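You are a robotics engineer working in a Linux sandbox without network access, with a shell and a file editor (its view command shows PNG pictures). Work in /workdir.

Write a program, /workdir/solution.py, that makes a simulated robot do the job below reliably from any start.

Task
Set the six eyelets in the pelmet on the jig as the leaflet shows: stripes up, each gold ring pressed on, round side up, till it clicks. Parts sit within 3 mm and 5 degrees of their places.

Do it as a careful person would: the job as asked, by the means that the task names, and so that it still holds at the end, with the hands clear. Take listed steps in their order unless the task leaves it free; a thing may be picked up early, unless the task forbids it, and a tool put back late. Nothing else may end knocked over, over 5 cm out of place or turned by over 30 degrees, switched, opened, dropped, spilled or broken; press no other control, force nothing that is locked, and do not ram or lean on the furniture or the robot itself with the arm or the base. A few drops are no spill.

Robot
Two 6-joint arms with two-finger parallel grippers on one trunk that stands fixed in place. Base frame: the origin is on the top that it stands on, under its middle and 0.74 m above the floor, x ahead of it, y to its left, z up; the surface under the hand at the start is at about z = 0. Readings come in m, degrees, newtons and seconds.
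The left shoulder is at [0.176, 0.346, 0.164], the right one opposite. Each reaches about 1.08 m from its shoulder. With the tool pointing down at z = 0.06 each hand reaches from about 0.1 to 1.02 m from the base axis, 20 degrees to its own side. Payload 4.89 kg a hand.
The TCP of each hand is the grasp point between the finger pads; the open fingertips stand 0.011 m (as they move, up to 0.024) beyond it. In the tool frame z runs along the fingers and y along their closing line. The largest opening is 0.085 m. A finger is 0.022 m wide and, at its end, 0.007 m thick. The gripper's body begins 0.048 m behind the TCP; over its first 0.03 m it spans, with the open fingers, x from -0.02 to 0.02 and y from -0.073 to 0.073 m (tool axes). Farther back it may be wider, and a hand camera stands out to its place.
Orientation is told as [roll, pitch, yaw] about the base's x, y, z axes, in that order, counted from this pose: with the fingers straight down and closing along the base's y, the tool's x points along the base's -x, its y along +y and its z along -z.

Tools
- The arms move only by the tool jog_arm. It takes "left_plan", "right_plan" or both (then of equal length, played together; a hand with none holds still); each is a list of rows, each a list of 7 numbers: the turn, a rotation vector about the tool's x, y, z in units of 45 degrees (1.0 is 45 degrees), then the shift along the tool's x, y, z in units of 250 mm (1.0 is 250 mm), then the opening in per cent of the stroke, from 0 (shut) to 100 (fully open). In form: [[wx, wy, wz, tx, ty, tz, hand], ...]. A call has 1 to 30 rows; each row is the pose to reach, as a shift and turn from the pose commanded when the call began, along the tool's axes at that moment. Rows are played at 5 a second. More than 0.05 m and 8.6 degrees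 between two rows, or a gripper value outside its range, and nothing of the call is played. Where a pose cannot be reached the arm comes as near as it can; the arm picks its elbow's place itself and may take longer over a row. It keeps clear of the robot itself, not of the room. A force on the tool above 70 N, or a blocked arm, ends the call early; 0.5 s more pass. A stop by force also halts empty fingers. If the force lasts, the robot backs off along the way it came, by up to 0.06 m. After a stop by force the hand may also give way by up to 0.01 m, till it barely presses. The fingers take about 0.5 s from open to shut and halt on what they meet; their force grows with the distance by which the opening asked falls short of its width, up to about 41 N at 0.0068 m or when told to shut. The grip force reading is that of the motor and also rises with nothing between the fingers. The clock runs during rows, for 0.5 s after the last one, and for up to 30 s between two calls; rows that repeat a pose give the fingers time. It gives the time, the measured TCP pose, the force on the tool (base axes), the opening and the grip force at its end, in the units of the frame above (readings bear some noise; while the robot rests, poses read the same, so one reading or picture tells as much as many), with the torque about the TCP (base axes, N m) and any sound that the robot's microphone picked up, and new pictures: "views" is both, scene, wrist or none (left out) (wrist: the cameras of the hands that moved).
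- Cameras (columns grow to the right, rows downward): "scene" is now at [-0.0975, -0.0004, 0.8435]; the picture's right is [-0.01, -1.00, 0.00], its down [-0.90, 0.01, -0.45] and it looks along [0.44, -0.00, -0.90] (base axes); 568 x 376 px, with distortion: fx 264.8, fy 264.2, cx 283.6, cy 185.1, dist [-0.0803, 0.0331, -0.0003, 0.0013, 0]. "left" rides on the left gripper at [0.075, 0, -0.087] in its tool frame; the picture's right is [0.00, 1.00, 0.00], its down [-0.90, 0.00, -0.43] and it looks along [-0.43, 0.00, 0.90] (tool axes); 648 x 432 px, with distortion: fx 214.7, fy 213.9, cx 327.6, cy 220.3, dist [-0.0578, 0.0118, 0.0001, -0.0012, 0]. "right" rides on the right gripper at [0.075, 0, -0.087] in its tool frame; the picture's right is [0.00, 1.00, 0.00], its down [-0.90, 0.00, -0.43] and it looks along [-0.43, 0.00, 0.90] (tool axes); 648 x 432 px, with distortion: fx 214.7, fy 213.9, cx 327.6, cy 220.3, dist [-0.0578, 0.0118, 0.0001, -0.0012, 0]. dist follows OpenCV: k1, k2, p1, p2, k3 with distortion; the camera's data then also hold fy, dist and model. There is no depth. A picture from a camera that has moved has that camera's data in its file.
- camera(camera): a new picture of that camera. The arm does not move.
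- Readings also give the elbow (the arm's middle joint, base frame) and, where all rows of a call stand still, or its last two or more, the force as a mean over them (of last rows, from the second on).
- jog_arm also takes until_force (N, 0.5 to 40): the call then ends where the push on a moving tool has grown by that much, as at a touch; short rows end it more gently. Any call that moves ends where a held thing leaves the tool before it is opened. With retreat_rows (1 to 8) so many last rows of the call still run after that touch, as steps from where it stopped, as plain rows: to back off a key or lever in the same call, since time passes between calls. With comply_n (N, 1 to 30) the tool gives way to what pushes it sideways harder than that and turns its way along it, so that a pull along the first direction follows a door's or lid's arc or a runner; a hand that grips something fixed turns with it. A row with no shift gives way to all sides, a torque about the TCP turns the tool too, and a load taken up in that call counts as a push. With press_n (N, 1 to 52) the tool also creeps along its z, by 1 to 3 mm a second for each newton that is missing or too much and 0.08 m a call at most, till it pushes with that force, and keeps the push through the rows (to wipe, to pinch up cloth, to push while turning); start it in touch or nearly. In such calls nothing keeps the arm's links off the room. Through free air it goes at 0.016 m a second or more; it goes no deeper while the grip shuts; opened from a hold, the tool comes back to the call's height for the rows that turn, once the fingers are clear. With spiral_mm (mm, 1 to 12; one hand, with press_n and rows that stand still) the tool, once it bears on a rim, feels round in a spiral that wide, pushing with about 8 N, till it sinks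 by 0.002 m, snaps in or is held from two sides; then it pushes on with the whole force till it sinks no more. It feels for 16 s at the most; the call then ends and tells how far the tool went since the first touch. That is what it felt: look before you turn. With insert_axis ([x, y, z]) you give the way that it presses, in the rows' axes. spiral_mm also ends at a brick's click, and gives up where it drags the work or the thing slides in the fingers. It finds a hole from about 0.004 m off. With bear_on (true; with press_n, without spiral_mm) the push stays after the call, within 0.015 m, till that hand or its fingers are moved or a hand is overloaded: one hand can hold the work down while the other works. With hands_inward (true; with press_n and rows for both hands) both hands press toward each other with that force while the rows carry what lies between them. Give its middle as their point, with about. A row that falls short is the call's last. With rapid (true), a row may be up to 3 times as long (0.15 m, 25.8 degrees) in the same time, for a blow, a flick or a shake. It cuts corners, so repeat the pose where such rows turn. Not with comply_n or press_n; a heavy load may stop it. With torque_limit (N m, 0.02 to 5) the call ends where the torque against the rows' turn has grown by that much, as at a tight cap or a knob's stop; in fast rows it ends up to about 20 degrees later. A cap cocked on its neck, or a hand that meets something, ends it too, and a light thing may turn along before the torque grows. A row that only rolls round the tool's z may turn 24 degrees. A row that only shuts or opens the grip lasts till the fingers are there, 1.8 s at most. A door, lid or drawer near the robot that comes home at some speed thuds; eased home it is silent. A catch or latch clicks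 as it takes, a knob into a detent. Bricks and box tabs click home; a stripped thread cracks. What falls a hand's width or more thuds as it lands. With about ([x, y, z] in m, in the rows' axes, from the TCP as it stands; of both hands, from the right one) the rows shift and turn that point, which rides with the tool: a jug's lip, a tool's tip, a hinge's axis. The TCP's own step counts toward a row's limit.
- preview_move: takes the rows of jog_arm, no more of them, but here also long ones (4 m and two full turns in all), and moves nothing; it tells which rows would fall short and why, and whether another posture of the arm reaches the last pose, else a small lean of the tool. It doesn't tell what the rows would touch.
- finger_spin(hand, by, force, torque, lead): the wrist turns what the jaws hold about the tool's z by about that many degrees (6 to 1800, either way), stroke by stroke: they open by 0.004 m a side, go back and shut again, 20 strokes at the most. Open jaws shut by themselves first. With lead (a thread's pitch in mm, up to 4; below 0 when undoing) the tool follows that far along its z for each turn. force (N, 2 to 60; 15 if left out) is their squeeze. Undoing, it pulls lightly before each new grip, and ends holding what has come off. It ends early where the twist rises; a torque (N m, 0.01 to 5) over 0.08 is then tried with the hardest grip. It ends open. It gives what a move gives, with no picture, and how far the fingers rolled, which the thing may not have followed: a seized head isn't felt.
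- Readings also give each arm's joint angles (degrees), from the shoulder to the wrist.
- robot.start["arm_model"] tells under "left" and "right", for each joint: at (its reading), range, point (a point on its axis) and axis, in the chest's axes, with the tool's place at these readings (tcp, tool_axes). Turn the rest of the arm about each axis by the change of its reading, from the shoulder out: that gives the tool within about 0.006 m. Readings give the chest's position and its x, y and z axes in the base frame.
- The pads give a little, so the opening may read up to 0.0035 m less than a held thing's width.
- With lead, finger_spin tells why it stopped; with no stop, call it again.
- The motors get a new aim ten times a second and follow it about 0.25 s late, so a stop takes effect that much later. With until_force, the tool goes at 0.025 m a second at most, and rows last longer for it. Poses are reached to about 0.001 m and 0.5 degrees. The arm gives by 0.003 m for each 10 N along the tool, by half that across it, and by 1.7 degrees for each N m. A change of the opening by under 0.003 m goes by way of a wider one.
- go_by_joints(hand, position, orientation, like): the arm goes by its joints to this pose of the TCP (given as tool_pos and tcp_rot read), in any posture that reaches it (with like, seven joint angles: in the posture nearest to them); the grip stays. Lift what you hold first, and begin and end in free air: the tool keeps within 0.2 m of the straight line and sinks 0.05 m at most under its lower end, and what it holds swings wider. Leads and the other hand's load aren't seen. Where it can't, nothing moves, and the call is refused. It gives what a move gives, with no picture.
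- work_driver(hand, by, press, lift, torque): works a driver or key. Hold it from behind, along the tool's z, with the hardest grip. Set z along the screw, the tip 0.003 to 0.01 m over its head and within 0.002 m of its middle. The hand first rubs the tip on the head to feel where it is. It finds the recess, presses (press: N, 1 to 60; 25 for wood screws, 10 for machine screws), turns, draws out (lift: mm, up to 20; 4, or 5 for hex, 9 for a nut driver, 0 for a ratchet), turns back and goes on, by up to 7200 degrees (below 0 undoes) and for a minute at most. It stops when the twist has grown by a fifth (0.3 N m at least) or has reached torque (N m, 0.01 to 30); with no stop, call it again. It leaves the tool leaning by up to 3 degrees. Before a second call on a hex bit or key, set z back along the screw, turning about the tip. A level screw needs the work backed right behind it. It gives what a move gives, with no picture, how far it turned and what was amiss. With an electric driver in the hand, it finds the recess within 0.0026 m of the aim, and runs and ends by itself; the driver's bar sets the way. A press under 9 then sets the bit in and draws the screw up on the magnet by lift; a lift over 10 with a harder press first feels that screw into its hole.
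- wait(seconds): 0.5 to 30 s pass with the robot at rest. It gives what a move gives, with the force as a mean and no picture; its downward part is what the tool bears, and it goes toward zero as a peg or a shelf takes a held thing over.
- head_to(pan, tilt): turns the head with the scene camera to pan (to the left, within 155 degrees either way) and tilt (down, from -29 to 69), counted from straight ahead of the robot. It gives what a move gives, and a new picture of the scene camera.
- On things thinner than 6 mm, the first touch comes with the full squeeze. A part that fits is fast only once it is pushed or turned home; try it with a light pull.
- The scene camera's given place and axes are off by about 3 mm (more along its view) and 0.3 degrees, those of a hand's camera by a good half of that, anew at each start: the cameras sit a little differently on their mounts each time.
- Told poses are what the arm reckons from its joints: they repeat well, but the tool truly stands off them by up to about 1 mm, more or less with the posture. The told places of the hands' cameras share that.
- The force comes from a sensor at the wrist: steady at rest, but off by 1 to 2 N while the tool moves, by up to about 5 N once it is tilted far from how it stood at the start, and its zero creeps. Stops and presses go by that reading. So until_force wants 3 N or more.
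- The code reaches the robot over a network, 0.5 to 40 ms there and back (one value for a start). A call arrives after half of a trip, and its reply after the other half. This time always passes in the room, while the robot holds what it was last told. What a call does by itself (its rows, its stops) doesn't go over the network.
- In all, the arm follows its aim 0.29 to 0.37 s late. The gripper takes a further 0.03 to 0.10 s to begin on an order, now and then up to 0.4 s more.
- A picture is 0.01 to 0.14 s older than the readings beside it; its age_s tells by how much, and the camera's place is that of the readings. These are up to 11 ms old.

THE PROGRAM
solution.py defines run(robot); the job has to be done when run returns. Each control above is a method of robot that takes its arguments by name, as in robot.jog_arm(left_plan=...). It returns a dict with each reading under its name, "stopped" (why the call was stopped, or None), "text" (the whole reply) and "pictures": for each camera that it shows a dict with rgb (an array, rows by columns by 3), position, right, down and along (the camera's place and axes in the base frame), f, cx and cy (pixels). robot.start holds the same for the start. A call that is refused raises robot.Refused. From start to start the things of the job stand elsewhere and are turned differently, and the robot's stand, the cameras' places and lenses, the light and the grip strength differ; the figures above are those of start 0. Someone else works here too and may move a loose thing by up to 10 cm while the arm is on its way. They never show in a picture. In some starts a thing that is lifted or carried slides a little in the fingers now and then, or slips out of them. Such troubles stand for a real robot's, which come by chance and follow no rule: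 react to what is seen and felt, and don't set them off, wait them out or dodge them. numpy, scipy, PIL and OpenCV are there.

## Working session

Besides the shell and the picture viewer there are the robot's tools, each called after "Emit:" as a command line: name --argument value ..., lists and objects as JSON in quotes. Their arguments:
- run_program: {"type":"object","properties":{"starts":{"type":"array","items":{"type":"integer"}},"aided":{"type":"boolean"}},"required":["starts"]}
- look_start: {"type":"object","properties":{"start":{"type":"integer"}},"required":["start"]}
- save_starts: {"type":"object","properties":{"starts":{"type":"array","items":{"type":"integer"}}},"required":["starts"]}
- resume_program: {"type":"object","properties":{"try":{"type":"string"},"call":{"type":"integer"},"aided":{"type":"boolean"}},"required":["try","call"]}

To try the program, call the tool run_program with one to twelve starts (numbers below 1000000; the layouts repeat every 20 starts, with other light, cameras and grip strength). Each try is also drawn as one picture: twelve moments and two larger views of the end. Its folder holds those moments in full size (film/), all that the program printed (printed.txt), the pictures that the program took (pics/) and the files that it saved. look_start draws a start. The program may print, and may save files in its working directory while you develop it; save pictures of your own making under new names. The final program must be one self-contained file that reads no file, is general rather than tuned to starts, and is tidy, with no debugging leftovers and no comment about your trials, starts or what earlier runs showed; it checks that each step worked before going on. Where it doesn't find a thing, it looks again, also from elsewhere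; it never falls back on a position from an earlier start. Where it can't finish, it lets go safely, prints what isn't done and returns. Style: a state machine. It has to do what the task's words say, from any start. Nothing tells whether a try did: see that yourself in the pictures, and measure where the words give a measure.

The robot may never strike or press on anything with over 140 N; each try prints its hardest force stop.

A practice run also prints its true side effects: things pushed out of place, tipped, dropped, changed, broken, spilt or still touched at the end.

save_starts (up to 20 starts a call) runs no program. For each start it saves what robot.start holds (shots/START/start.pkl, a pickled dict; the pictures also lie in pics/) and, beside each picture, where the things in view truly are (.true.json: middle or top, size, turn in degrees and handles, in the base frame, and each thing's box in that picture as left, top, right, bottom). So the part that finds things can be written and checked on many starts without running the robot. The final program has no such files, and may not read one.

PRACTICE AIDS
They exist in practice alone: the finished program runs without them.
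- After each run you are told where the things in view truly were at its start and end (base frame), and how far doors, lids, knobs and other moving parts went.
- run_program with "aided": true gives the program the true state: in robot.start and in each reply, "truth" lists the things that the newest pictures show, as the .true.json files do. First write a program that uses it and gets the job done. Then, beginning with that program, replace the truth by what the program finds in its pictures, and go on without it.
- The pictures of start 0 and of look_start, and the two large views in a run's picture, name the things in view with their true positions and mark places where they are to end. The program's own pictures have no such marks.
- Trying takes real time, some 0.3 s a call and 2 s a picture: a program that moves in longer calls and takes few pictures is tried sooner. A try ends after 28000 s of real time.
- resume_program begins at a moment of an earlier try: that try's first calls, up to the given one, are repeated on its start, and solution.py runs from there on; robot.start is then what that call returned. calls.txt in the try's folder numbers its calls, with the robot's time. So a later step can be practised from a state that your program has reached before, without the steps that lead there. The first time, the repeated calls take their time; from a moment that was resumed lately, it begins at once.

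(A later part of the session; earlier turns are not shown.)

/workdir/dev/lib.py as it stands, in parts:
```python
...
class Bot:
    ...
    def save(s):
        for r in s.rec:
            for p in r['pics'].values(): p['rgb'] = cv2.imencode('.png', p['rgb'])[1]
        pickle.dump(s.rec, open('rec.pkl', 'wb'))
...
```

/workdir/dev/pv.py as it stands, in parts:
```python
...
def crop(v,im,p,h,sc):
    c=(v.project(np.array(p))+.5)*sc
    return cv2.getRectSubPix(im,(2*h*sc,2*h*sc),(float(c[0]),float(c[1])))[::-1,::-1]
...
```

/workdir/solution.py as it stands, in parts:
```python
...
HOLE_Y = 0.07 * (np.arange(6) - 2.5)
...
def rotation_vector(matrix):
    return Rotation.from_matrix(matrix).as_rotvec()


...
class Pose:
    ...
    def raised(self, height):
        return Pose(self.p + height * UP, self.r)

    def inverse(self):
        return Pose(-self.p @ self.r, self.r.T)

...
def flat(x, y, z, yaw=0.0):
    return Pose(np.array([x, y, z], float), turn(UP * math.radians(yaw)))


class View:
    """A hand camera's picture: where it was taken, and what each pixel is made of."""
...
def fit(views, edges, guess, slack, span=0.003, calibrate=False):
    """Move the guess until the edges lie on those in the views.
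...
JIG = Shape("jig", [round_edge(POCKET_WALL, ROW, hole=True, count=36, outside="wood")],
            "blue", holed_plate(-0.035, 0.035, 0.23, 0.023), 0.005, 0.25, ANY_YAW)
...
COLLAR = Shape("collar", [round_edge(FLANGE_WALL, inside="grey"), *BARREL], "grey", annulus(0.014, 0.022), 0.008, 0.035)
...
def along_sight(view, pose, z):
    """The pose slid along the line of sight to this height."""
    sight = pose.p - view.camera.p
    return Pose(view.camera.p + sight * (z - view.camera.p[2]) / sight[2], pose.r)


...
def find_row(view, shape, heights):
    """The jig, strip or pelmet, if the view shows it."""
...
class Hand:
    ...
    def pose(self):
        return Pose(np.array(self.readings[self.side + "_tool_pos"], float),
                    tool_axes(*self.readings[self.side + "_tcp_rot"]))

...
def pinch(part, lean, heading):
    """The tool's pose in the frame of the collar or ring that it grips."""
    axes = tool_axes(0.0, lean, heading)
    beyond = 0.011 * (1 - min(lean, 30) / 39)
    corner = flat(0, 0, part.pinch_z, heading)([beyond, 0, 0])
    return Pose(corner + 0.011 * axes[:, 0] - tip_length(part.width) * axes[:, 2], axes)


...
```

View /tmp/p314.png

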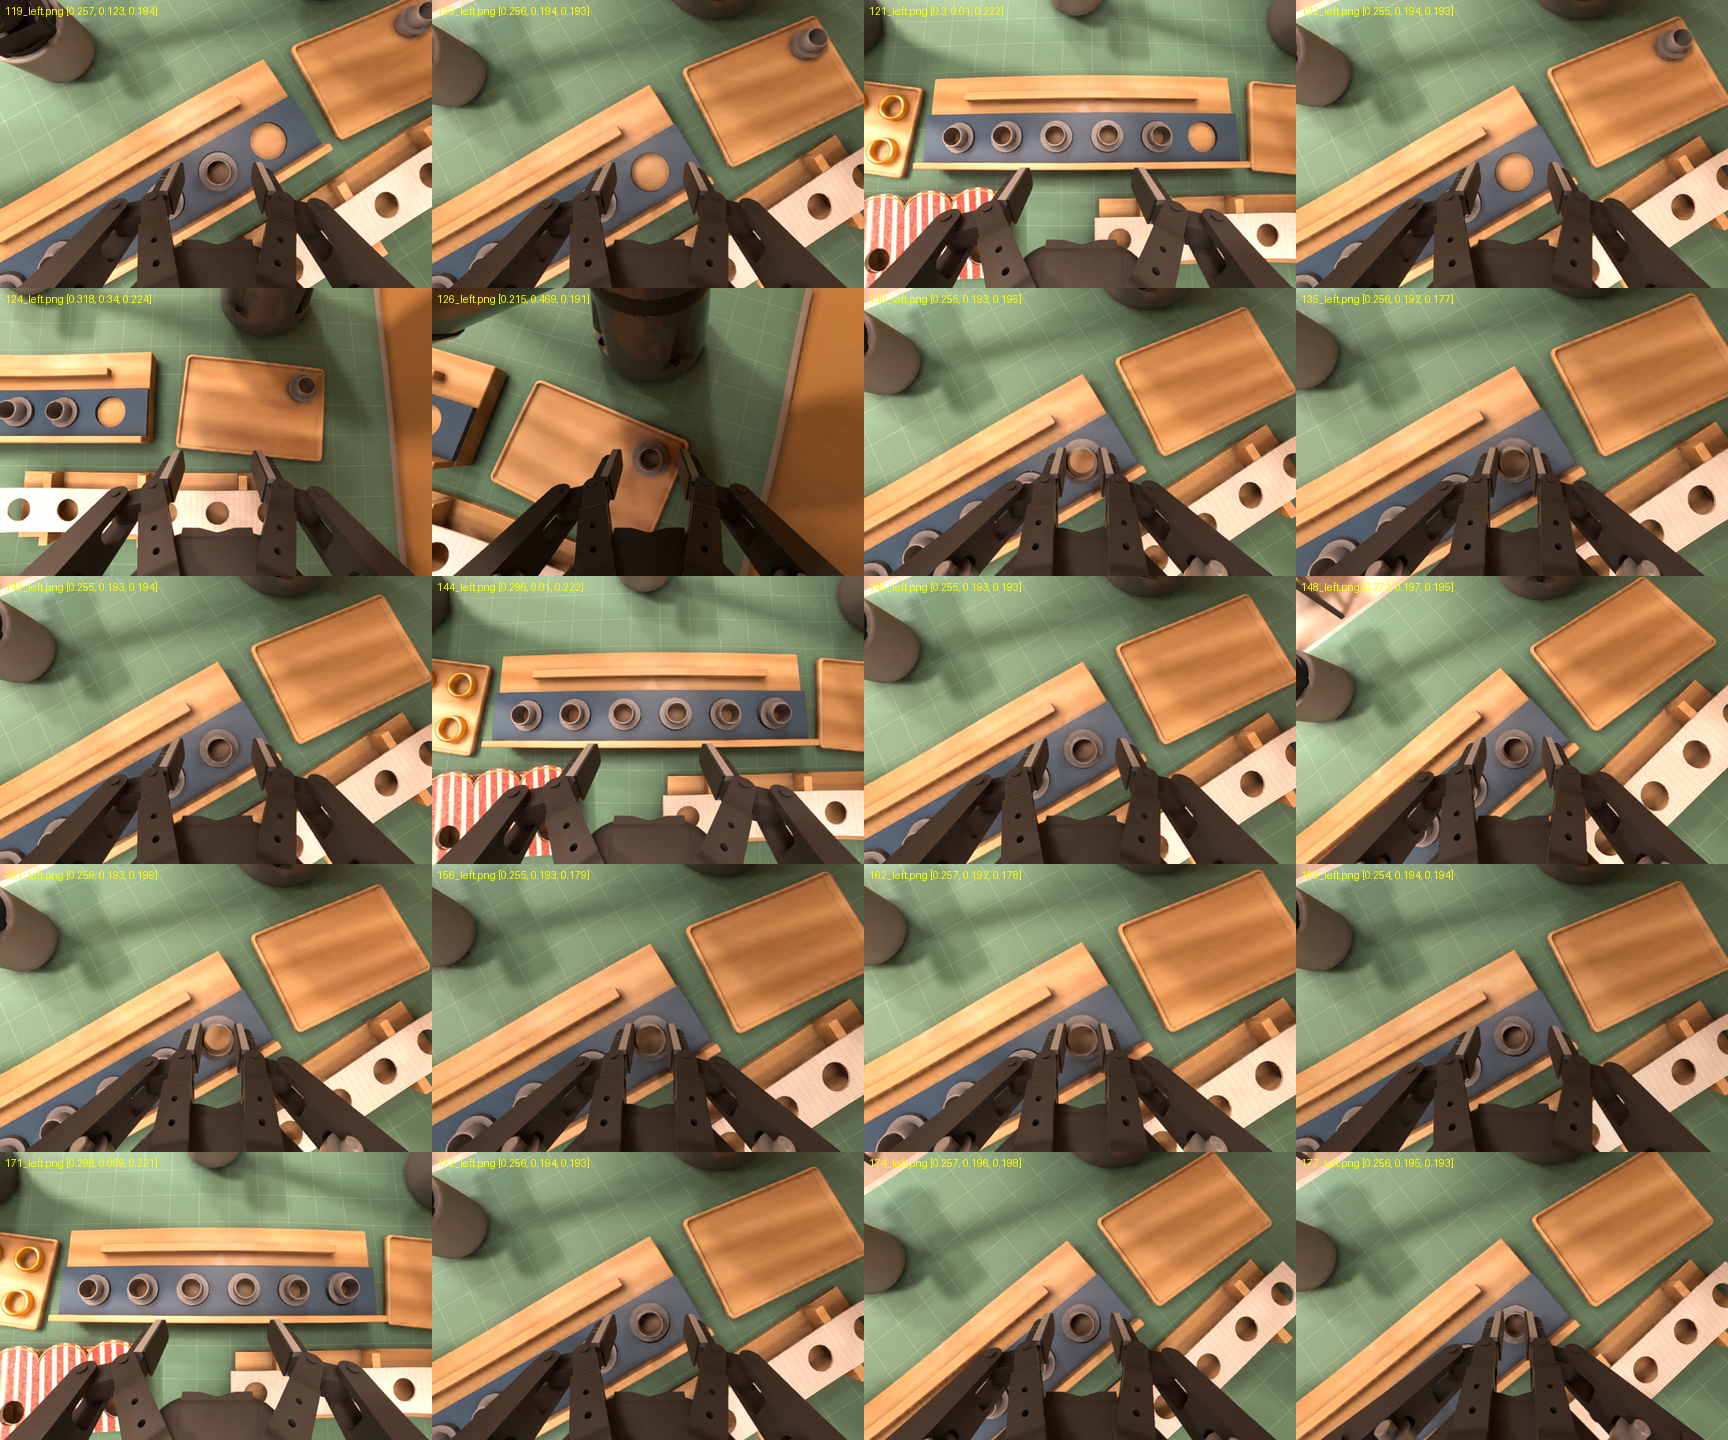

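View /tmp/p315.png

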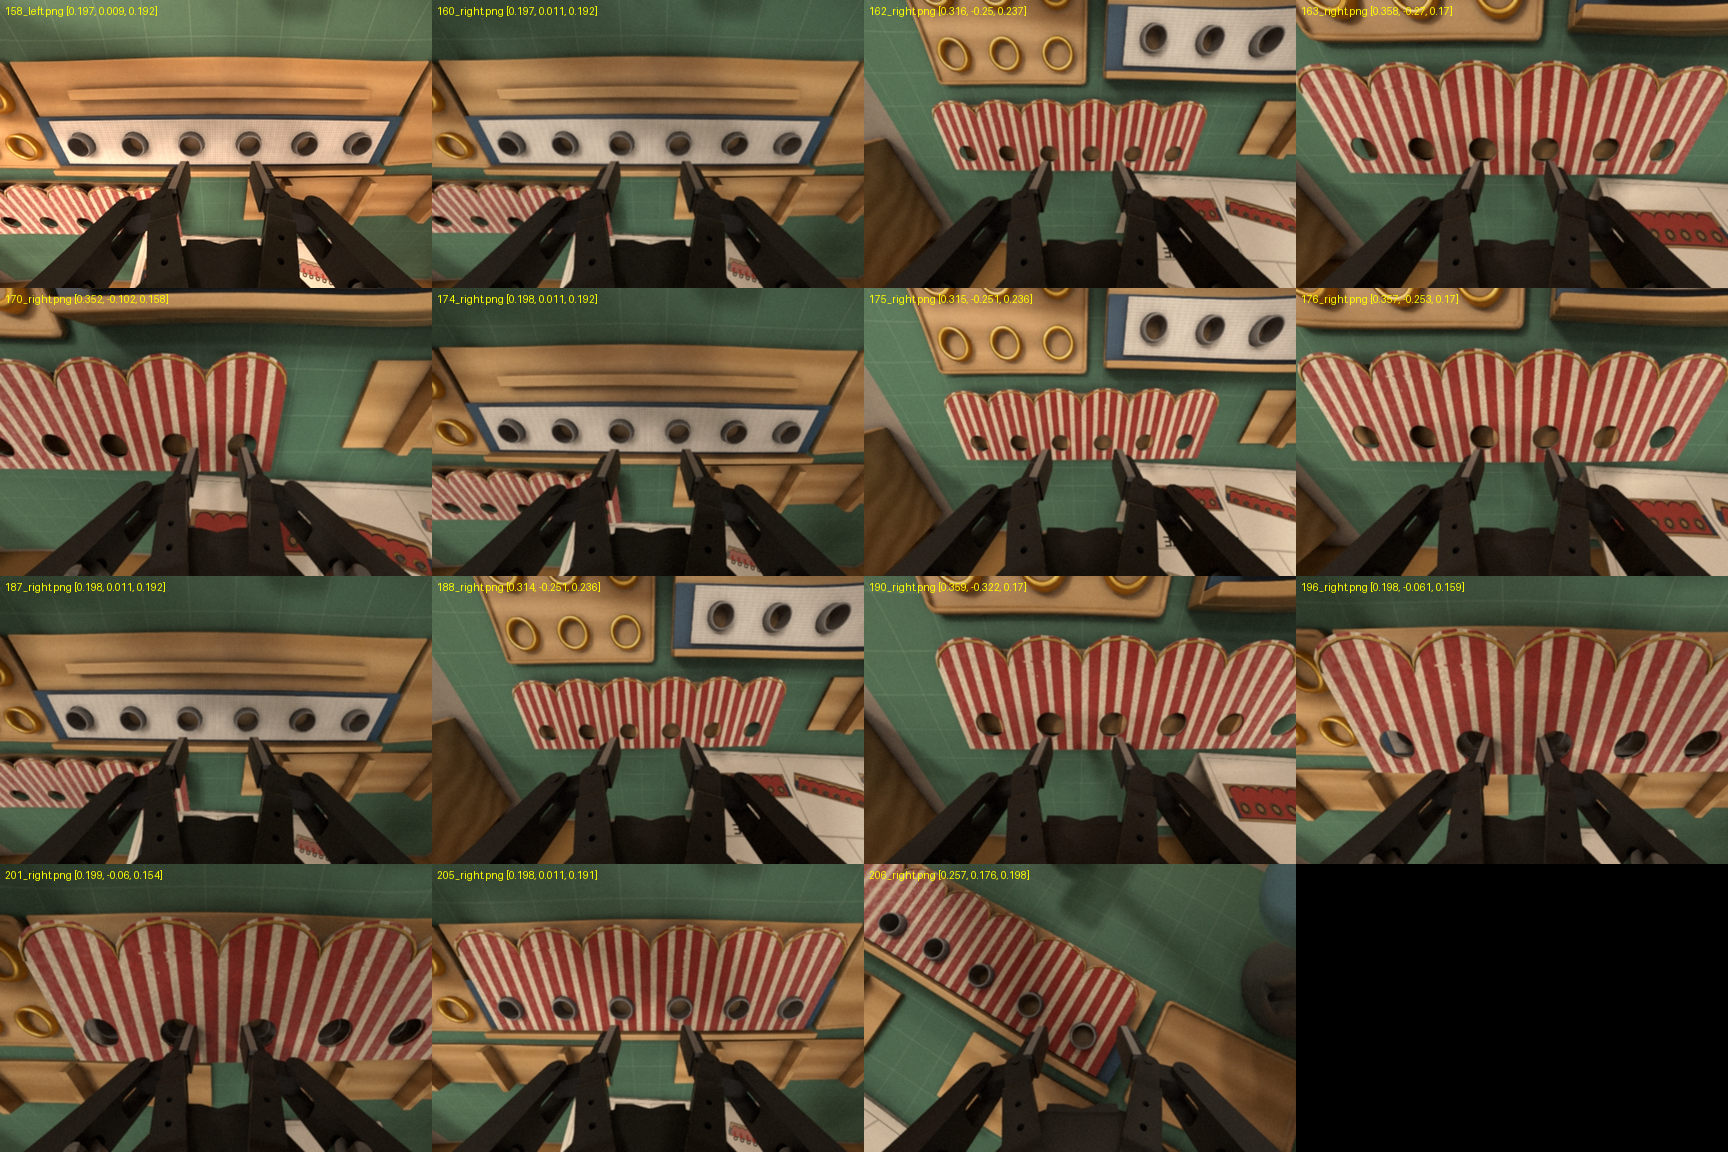

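```bash
cd /workdir; cat dev/lib.py | head -60; cat runs/049_start314/pics/130_left.json; sed -n 105,150p runs/049_start314/calls.txt | tr '\n' ';'; python - <<'E'
from PIL import Image, ImageDraw
ns=[111,119,120,122,130,135,143,145,148,151,156,162,169,172,174,177,182,183]
W=Image.new('RGB',(6*300,3*300))
for i,n in enumerate(ns):
    im=Image.open(f'runs/049_start314/pics/{n:03d}_left.png').convert('RGB').crop((278,210,378,310)).resize((300,300),Image.BICUBIC)
    ImageDraw.Draw(im).text((4,4),str(n),fill=(255,255,0))
    W.paste(im,(300*(i%6),300*(i//6)))
W.save('/tmp/z314.png')
E
```

```text
import math, pickle
import numpy as np
import cv2
from scipy.spatial.transform import Rotation as Rot
np.set_printoptions(suppress=True, precision=4, linewidth=200)

R0 = np.diag([-1.0, 1.0, -1.0])
CAM_P = np.array([0.075, 0, -0.087])
UP = np.array([0, 0, 1.0])

def ori(roll=0, pitch=0, yaw=0):
    return Rot.from_euler('xyz', [roll, pitch, yaw], degrees=True).as_matrix() @ R0

def lean(az, tilt):
    return ori(0, tilt, az)

def tip_len(w):
    return 0.011 + math.sqrt(0.0575 ** 2 - (0.037 - (0.085 - w) / 2) ** 2) - 0.044

def pct(w): return float(np.clip(w / 0.085 * 100, 0, 100))

class Arm:
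    def __init__(s, bot, side):
        s.bot, s.side = bot, side
        s.grip = 100.0
        s.sync()
    def sync(s): s.cp, s.cr = s.pos, s.rot
    @property
    def pos(s): return np.array(s.bot.last[s.side + '_tool_pos'], float)
    @property
    def rot(s): return ori(*s.bot.last[s.side + '_tcp_rot'])
    @property
    def force(s): return np.array(s.bot.last[s.side + '_contact_force'], float)
    @property
    def torque(s): return np.array(s.bot.last[s.side + '_wrist_torque'], float)
    @property
    def width(s): return s.bot.last[s.side + '_grip_width']
    def rows(s, way, step=0.04, turn=8.0):
        p, r, g = s.cp, s.cr, s.grip
        rows = []
        for w in way:
            q = p if w[0] is None else np.array(w[0], float)
            t = r if len(w) < 2 or w[1] is None else w[1]
            g = g if len(w) < 3 or w[2] is None else w[2]
            rv = Rot.from_matrix(r.T @ t).as_rotvec()
            n = max(1, math.ceil(np.linalg.norm(q - p) / step), math.ceil(np.degrees(np.linalg.norm(rv)) / turn))
            for k in range(1, n + 1):
                pk = p + (q - p) * k / n
                rk = r @ Rot.from_rotvec(rv * k / n).as_matrix()
                rows.append((pk, rk, g))
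            p, r = q, t
        return rows
    def plan(s, rows):
        p0, r0 = s.cp, s.cr
        return [[*(Rot.from_matrix(r0.T @ r).as_rotvec() / (math.pi / 4)).tolist(), *(r0.T @ (p - p0) / 0.25).tolist(), float(g)] for p, r, g in rows]
    def go(s, *way, step=0.04, turn=8.0, **kw):
        rows = s.rows(way, step, turn)
        while rows:
            n = 30 if len(rows) <= 30 else 20
            part, rows = rows[:n], rows[n:]
{"position": [0.2551, 0.1925, 0.1946], "right": [0.4978, 0.8673, 0.0017], "down": [0.8644, -0.4959, -0.0829], "along": [-0.0711, 0.0427, -0.9965], "f": 214.7, "cx": 327.6, "cy": 220.3, "fy": 213.9, "dist": [-0.0578, 0.0118, 0.0001, -0.0012, 0], "model": "radial", "age_s": 0.023}105 176.6 s jog_arm;106 177.4 s jog_arm;107 178.2 s jog_arm;108 179.4 s jog_arm;109 180.7 s jog_arm;110 181.5 s jog_arm;111 182.3 s jog_arm;112 183.1 s jog_arm;113 184.5 s jog_arm;114 185.7 s jog_arm;115 186.5 s jog_arm;116 187.7 s jog_arm;117 189.7 s jog_arm;118 193.5 s jog_arm;119 193.8 s preview_move;120 195.2 s jog_arm;121 197.3 s jog_arm;122 198.5 s jog_arm;123 200.1 s jog_arm;124 200.9 s jog_arm;125 201.7 s jog_arm;126 202.6 s jog_arm;127 203.7 s jog_arm;128 204.8 s jog_arm;129 205.7 s jog_arm;130 206.5 s jog_arm;131 207.3 s jog_arm;132 208.5 s jog_arm;133 209.7 s jog_arm;134 210.5 s jog_arm;135 211.3 s jog_arm;136 212.2 s jog_arm;137 213.4 s jog_arm;138 214.4 s jog_arm;139 215.2 s jog_arm;140 216.4 s jog_arm;141 218.4 s jog_arm;142 222.2 s jog_arm;143 222.3 s preview_move;144 223.7 s jog_arm;145 225.8 s jog_arm;146 227.0 s jog_arm;147 228.1 s jog_arm;148 229.1 s jog_arm;149 229.1 s preview_move;150 230.1 s jog_arm;
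```

View /tmp/z314.png

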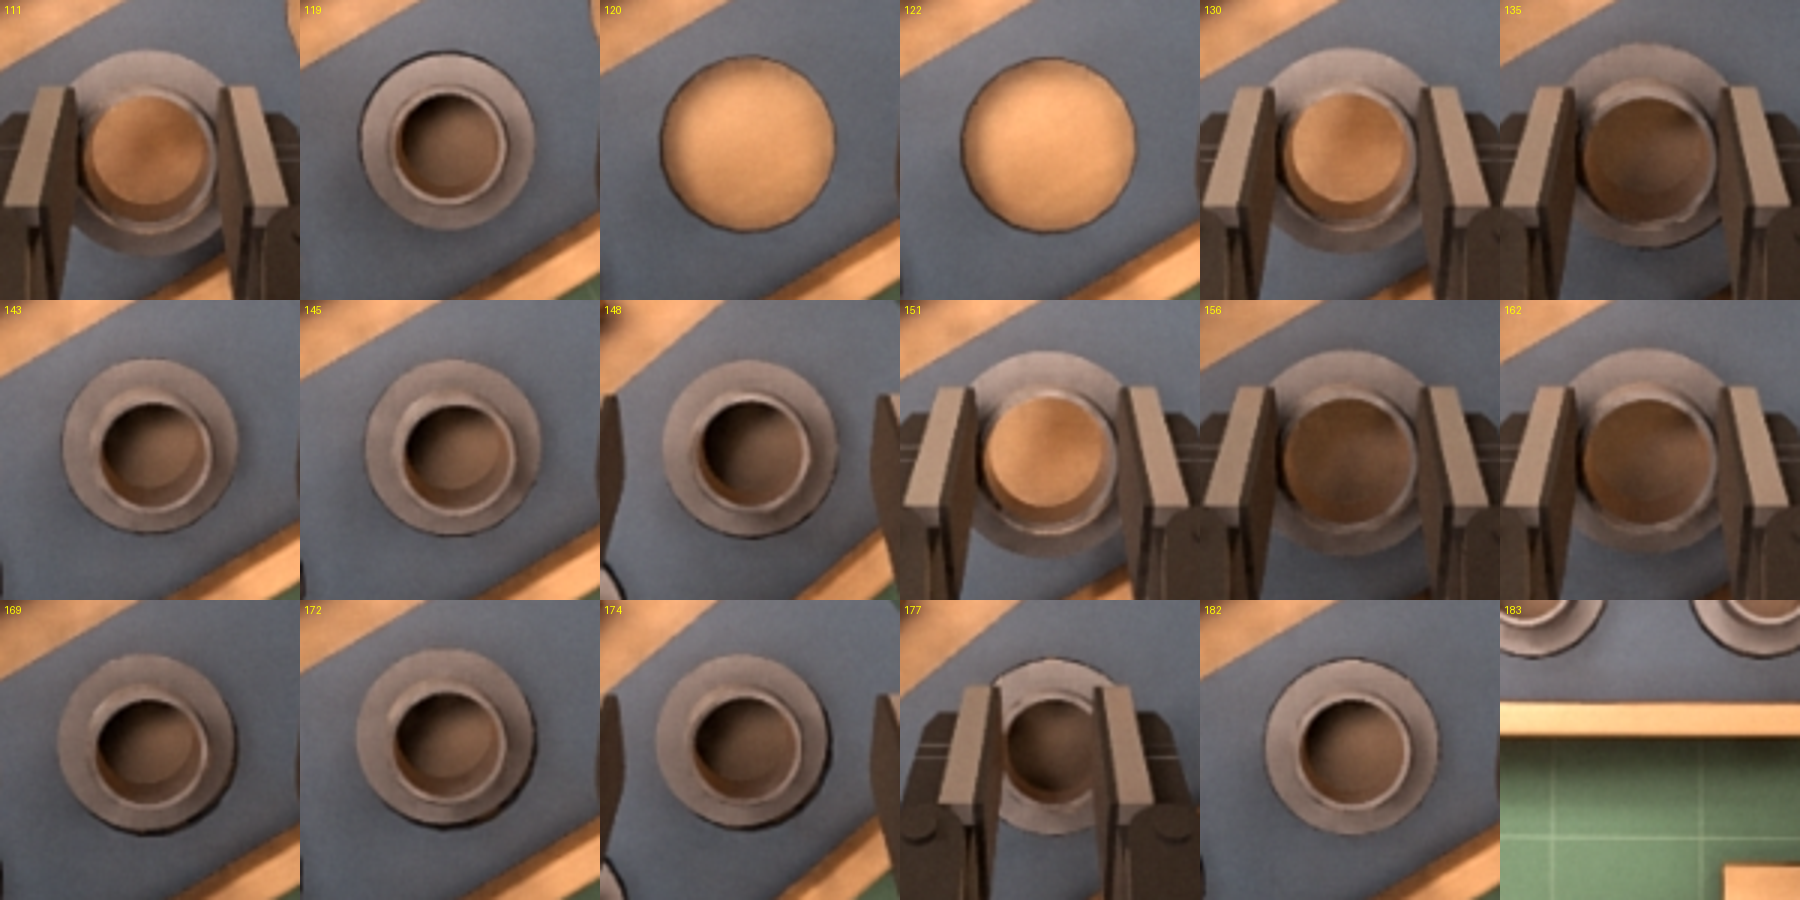

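```bash
cd /workdir; cat > dev/replay.py <<'E'
import sys, json, glob, importlib.util
import numpy as np
from PIL import Image
np.set_printoptions(suppress=True, precision=4, linewidth=200)
def load(path):
    spec = importlib.util.spec_from_file_location('S', path); S = importlib.util.module_from_spec(spec); sys.modules['S']=S; spec.loader.exec_module(S); return S
def viewer(S):
    axes = np.column_stack([[0,1,0],[-0.9026,0,-0.4305],[-0.4305,0,0.9026]])
    CAM = S.Pose(np.array([0.075,0,-0.087]), S.Rotation.from_matrix(axes).as_matrix())
    def view(path, opening, mount=None):
        j = json.load(open(path[:-4]+'.json')); j['rgb'] = np.asarray(Image.open(path).convert('RGB'))
        told = S.Pose(np.array(j['position']), S.Rotation.from_matrix(np.column_stack([j['right'],j['down'],j['along']])).as_matrix())
        return S.View(j, told @ CAM.inverse(), opening, mount or S.flat(0,0,0))
    return view
def calibrate(S, d, side):
    view = viewer(S)
    ps = [p for p in sorted(glob.glob(f'{d}/pics/*_{side}.png')) if not p.split('/')[-1].startswith('000')]
    vs = [view(p, 0.085) for p in ps[:5]]
    jig = S.find_row(vs[0], S.JIG, (S.JIG_Z,))
    jig = S.flat(*S.along_sight(vs[0], jig, S.JIG_Z).p, jig.yaw)
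    m = S.fit(vs, S.JIG.edges, jig, (0.01, 0.01, 0.0003, 0.01, 0.01, 3), 0.005, calibrate=True)
    return m, vs[-1].told.inverse() @ vs[-1].camera, ps[5:]
E
cat > dev/t28.py <<'E'
import sys; sys.path.insert(0,'dev')
from replay import *
S = load('solution.py'); view = viewer(S)
d='runs/049_start314'
m, mount, ps = calibrate(S, d, 'left')
jig=m.pose
print('jig', jig.p, jig.yaw, m.support, 'mount', mount.p, np.degrees(S.rotation_vector(mount.r)))
site=lambda k: S.Pose(jig([0,S.HOLE_Y[k],0]), np.eye(3))
for n,k in ((22,0),(40,1),(58,2),(75,3),(103,4),(120,5),(122,5)):
    v=view(f'{d}/pics/{n:03d}_left.png',0.06,mount)
    p=S.fit([v],S.POCKET,site(k),(0.002,0.002,0.0001,0.01,0.01,0.01),0.002)
    print(n,k,'pocket',round(p.support,2),(p.pose.p-site(k).p)*1000)
for n,k in ((39,0),(56,1),(74,2),(102,3),(119,4),(143,5),(169,5),(182,5)):
    v=view(f'{d}/pics/{n:03d}_left.png',0.06,mount)
    p=S.fit([v],S.COLLAR.edges,site(k),(0.003, 0.003, 0.003, 8, 8, 0.01), 0.004)
    print(n,k,'collar',round(p.support,2),(p.pose.p-site(k).p)*1000,round(p.pose.tilt,1))
for n,k in ((30,0),(48,1),(65,2),(83,3),(89,3),(94,3),(111,4),(130,5),(135,5),(151,5),(156,5),(162,5)):
    v=view(f'{d}/pics/{n:03d}_left.png',0.0295,mount)
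    g=v.tool @ S.pinch(S.COLLARS,30,-30).inverse(); g=S.Pose(g.p,np.eye(3))
    out=[]
    for sunk in (-0.003,0,0.003,0.006):
        q=S.fit([v],S.FLANGE,g.raised(-sunk),(0.004,0.004,0.003,0.3,0.3,0.01),0.005)
        out.append(f'{q.support:.2f} {np.round((q.pose.p-g.p)*1000,1)}')
    print(n,k,np.round((g.p-site(k).p)*1000,1),' | '.join(out))
E
python dev/t28.py
```

```text
jig [0.2701 0.01   0.0199] -0.11616954091692634 0.9459161147902869 mount [0.0011 0.001  0.0011] [-0.0489 -0.2148  0.302 ]
22 0 pocket 0.92 [ 0.126  -0.1298 -0.0148]
40 1 pocket 0.96 [ 0.1395 -0.0461 -0.0154]
58 2 pocket 0.98 [ 0.0906 -0.1522 -0.015 ]
75 3 pocket 0.98 [ 0.1376 -0.3048 -0.0167]
103 4 pocket 0.83 [ 0.0369 -0.0809 -0.0109]
120 5 pocket 0.67 [-0.3582 -0.4498 -0.0085]
122 5 pocket 0.77 [-0.2415 -0.0994 -0.0115]
39 0 collar 1.0 [ 0.3726 -0.0496 -0.4396] 0.5
56 1 collar 1.0 [-0.3781 -0.2026 -0.7651] 0.1
74 2 collar 1.0 [-0.1783 -0.414  -0.9632] 0.1
102 3 collar 1.0 [-1.1156 -0.3883 -0.3674] 0.3
119 4 collar 1.0 [ 0.7168 -0.1347 -0.4883] 0.7
143 5 collar 0.93 [-0.2628  0.4341  2.3908] 3.5
169 5 collar 0.96 [-2.8483 -0.2146  2.2772] 5.8
182 5 collar 1.0 [-0.162  -0.3576 -0.9252] 0.0
30 0 [-1.2  0.2 27.8] 1.00 [ 0.3 -0.3  0.4] | 1.00 [ 0.4 -0.4  0.3] | 1.00 [ 0.4 -0.4  0. ] | 1.00 [ 0.4 -0.4 -0.2]
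48 1 [ 0.1  0.2 27.9] 1.00 [-0.7  0.2  0.9] | 1.00 [-0.6  0.2  0.6] | 1.00 [-0.6  0.2  0.3] | 1.00 [-0.6  0.2  0.1]
65 2 [ 2.5 -0.  28. ] 1.00 [-0.3  0.1 -0.2] | 1.00 [-0.2  0.1 -0.5] | 1.00 [-0.2  0.1 -0.8] | 1.00 [-0.2  0.1 -1.2]
83 3 [ 0.  -0.1 27.4] 1.00 [-0.8  0.3  0.4] | 1.00 [-0.8  0.3  0.2] | 1.00 [-0.7  0.3 -0.1] | 1.00 [-0.7  0.2 -0.4]
89 3 [ 1.4 -0.4 10.7] 1.00 [-0.4  0.   0.7] | 1.00 [-0.4  0.   0.5] | 1.00 [-0.3  0.   0.2] | 1.00 [-0.3  0.  -0.3]
94 3 [ 1.2 -0.  10.2] 1.00 [ 0.  -0.1  1.4] | 1.00 [ 0.1 -0.2  1.1] | 1.00 [ 0.1 -0.2  0.8] | 1.00 [ 0.1 -0.1  0.5]
111 4 [ 1.1  0.6 29.5] 1.00 [-0.3  0.2 -0.1] | 1.00 [-0.3  0.2 -0.3] | 1.00 [-0.3  0.2 -0.6] | 1.00 [-0.3  0.1 -1. ]
130 5 [-1.4 -0.2 26.9] 1.00 [-0.8  0.4 -0. ] | 1.00 [-0.7  0.4 -0.3] | 1.00 [-0.7  0.3 -0.6] | 1.00 [-0.7  0.3 -1.1]
135 5 [-0.7 -0.8  9.7] 1.00 [-2.1  0.5 -2.1] | 1.00 [-2.   0.5 -2.6] | 1.00 [-2.   0.5 -2.9] | 1.00 [-1.9  0.5 -3.3]
151 5 [-1.   0.2 28.4] 1.00 [-0.2 -0.2  0.4] | 1.00 [-0.2 -0.2  0.1] | 1.00 [-0.2 -0.2 -0.3] | 1.00 [-0.2 -0.3 -0.6]
156 5 [-1.5  0.  11. ] 0.95 [-0.5 -0.2 -0.3] | 0.95 [-0.5 -0.2 -0.6] | 0.95 [-0.5 -0.2 -0.9] | 0.95 [-0.4 -0.1 -1.3]
162 5 [-0.2 -0.3 10.2] 1.00 [-0.9 -0.  -0.5] | 1.00 [-0.8 -0.  -0.9] | 1.00 [-0.8 -0.  -1.2] | 0.74 [-1.3  0.2 -7.7]
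```

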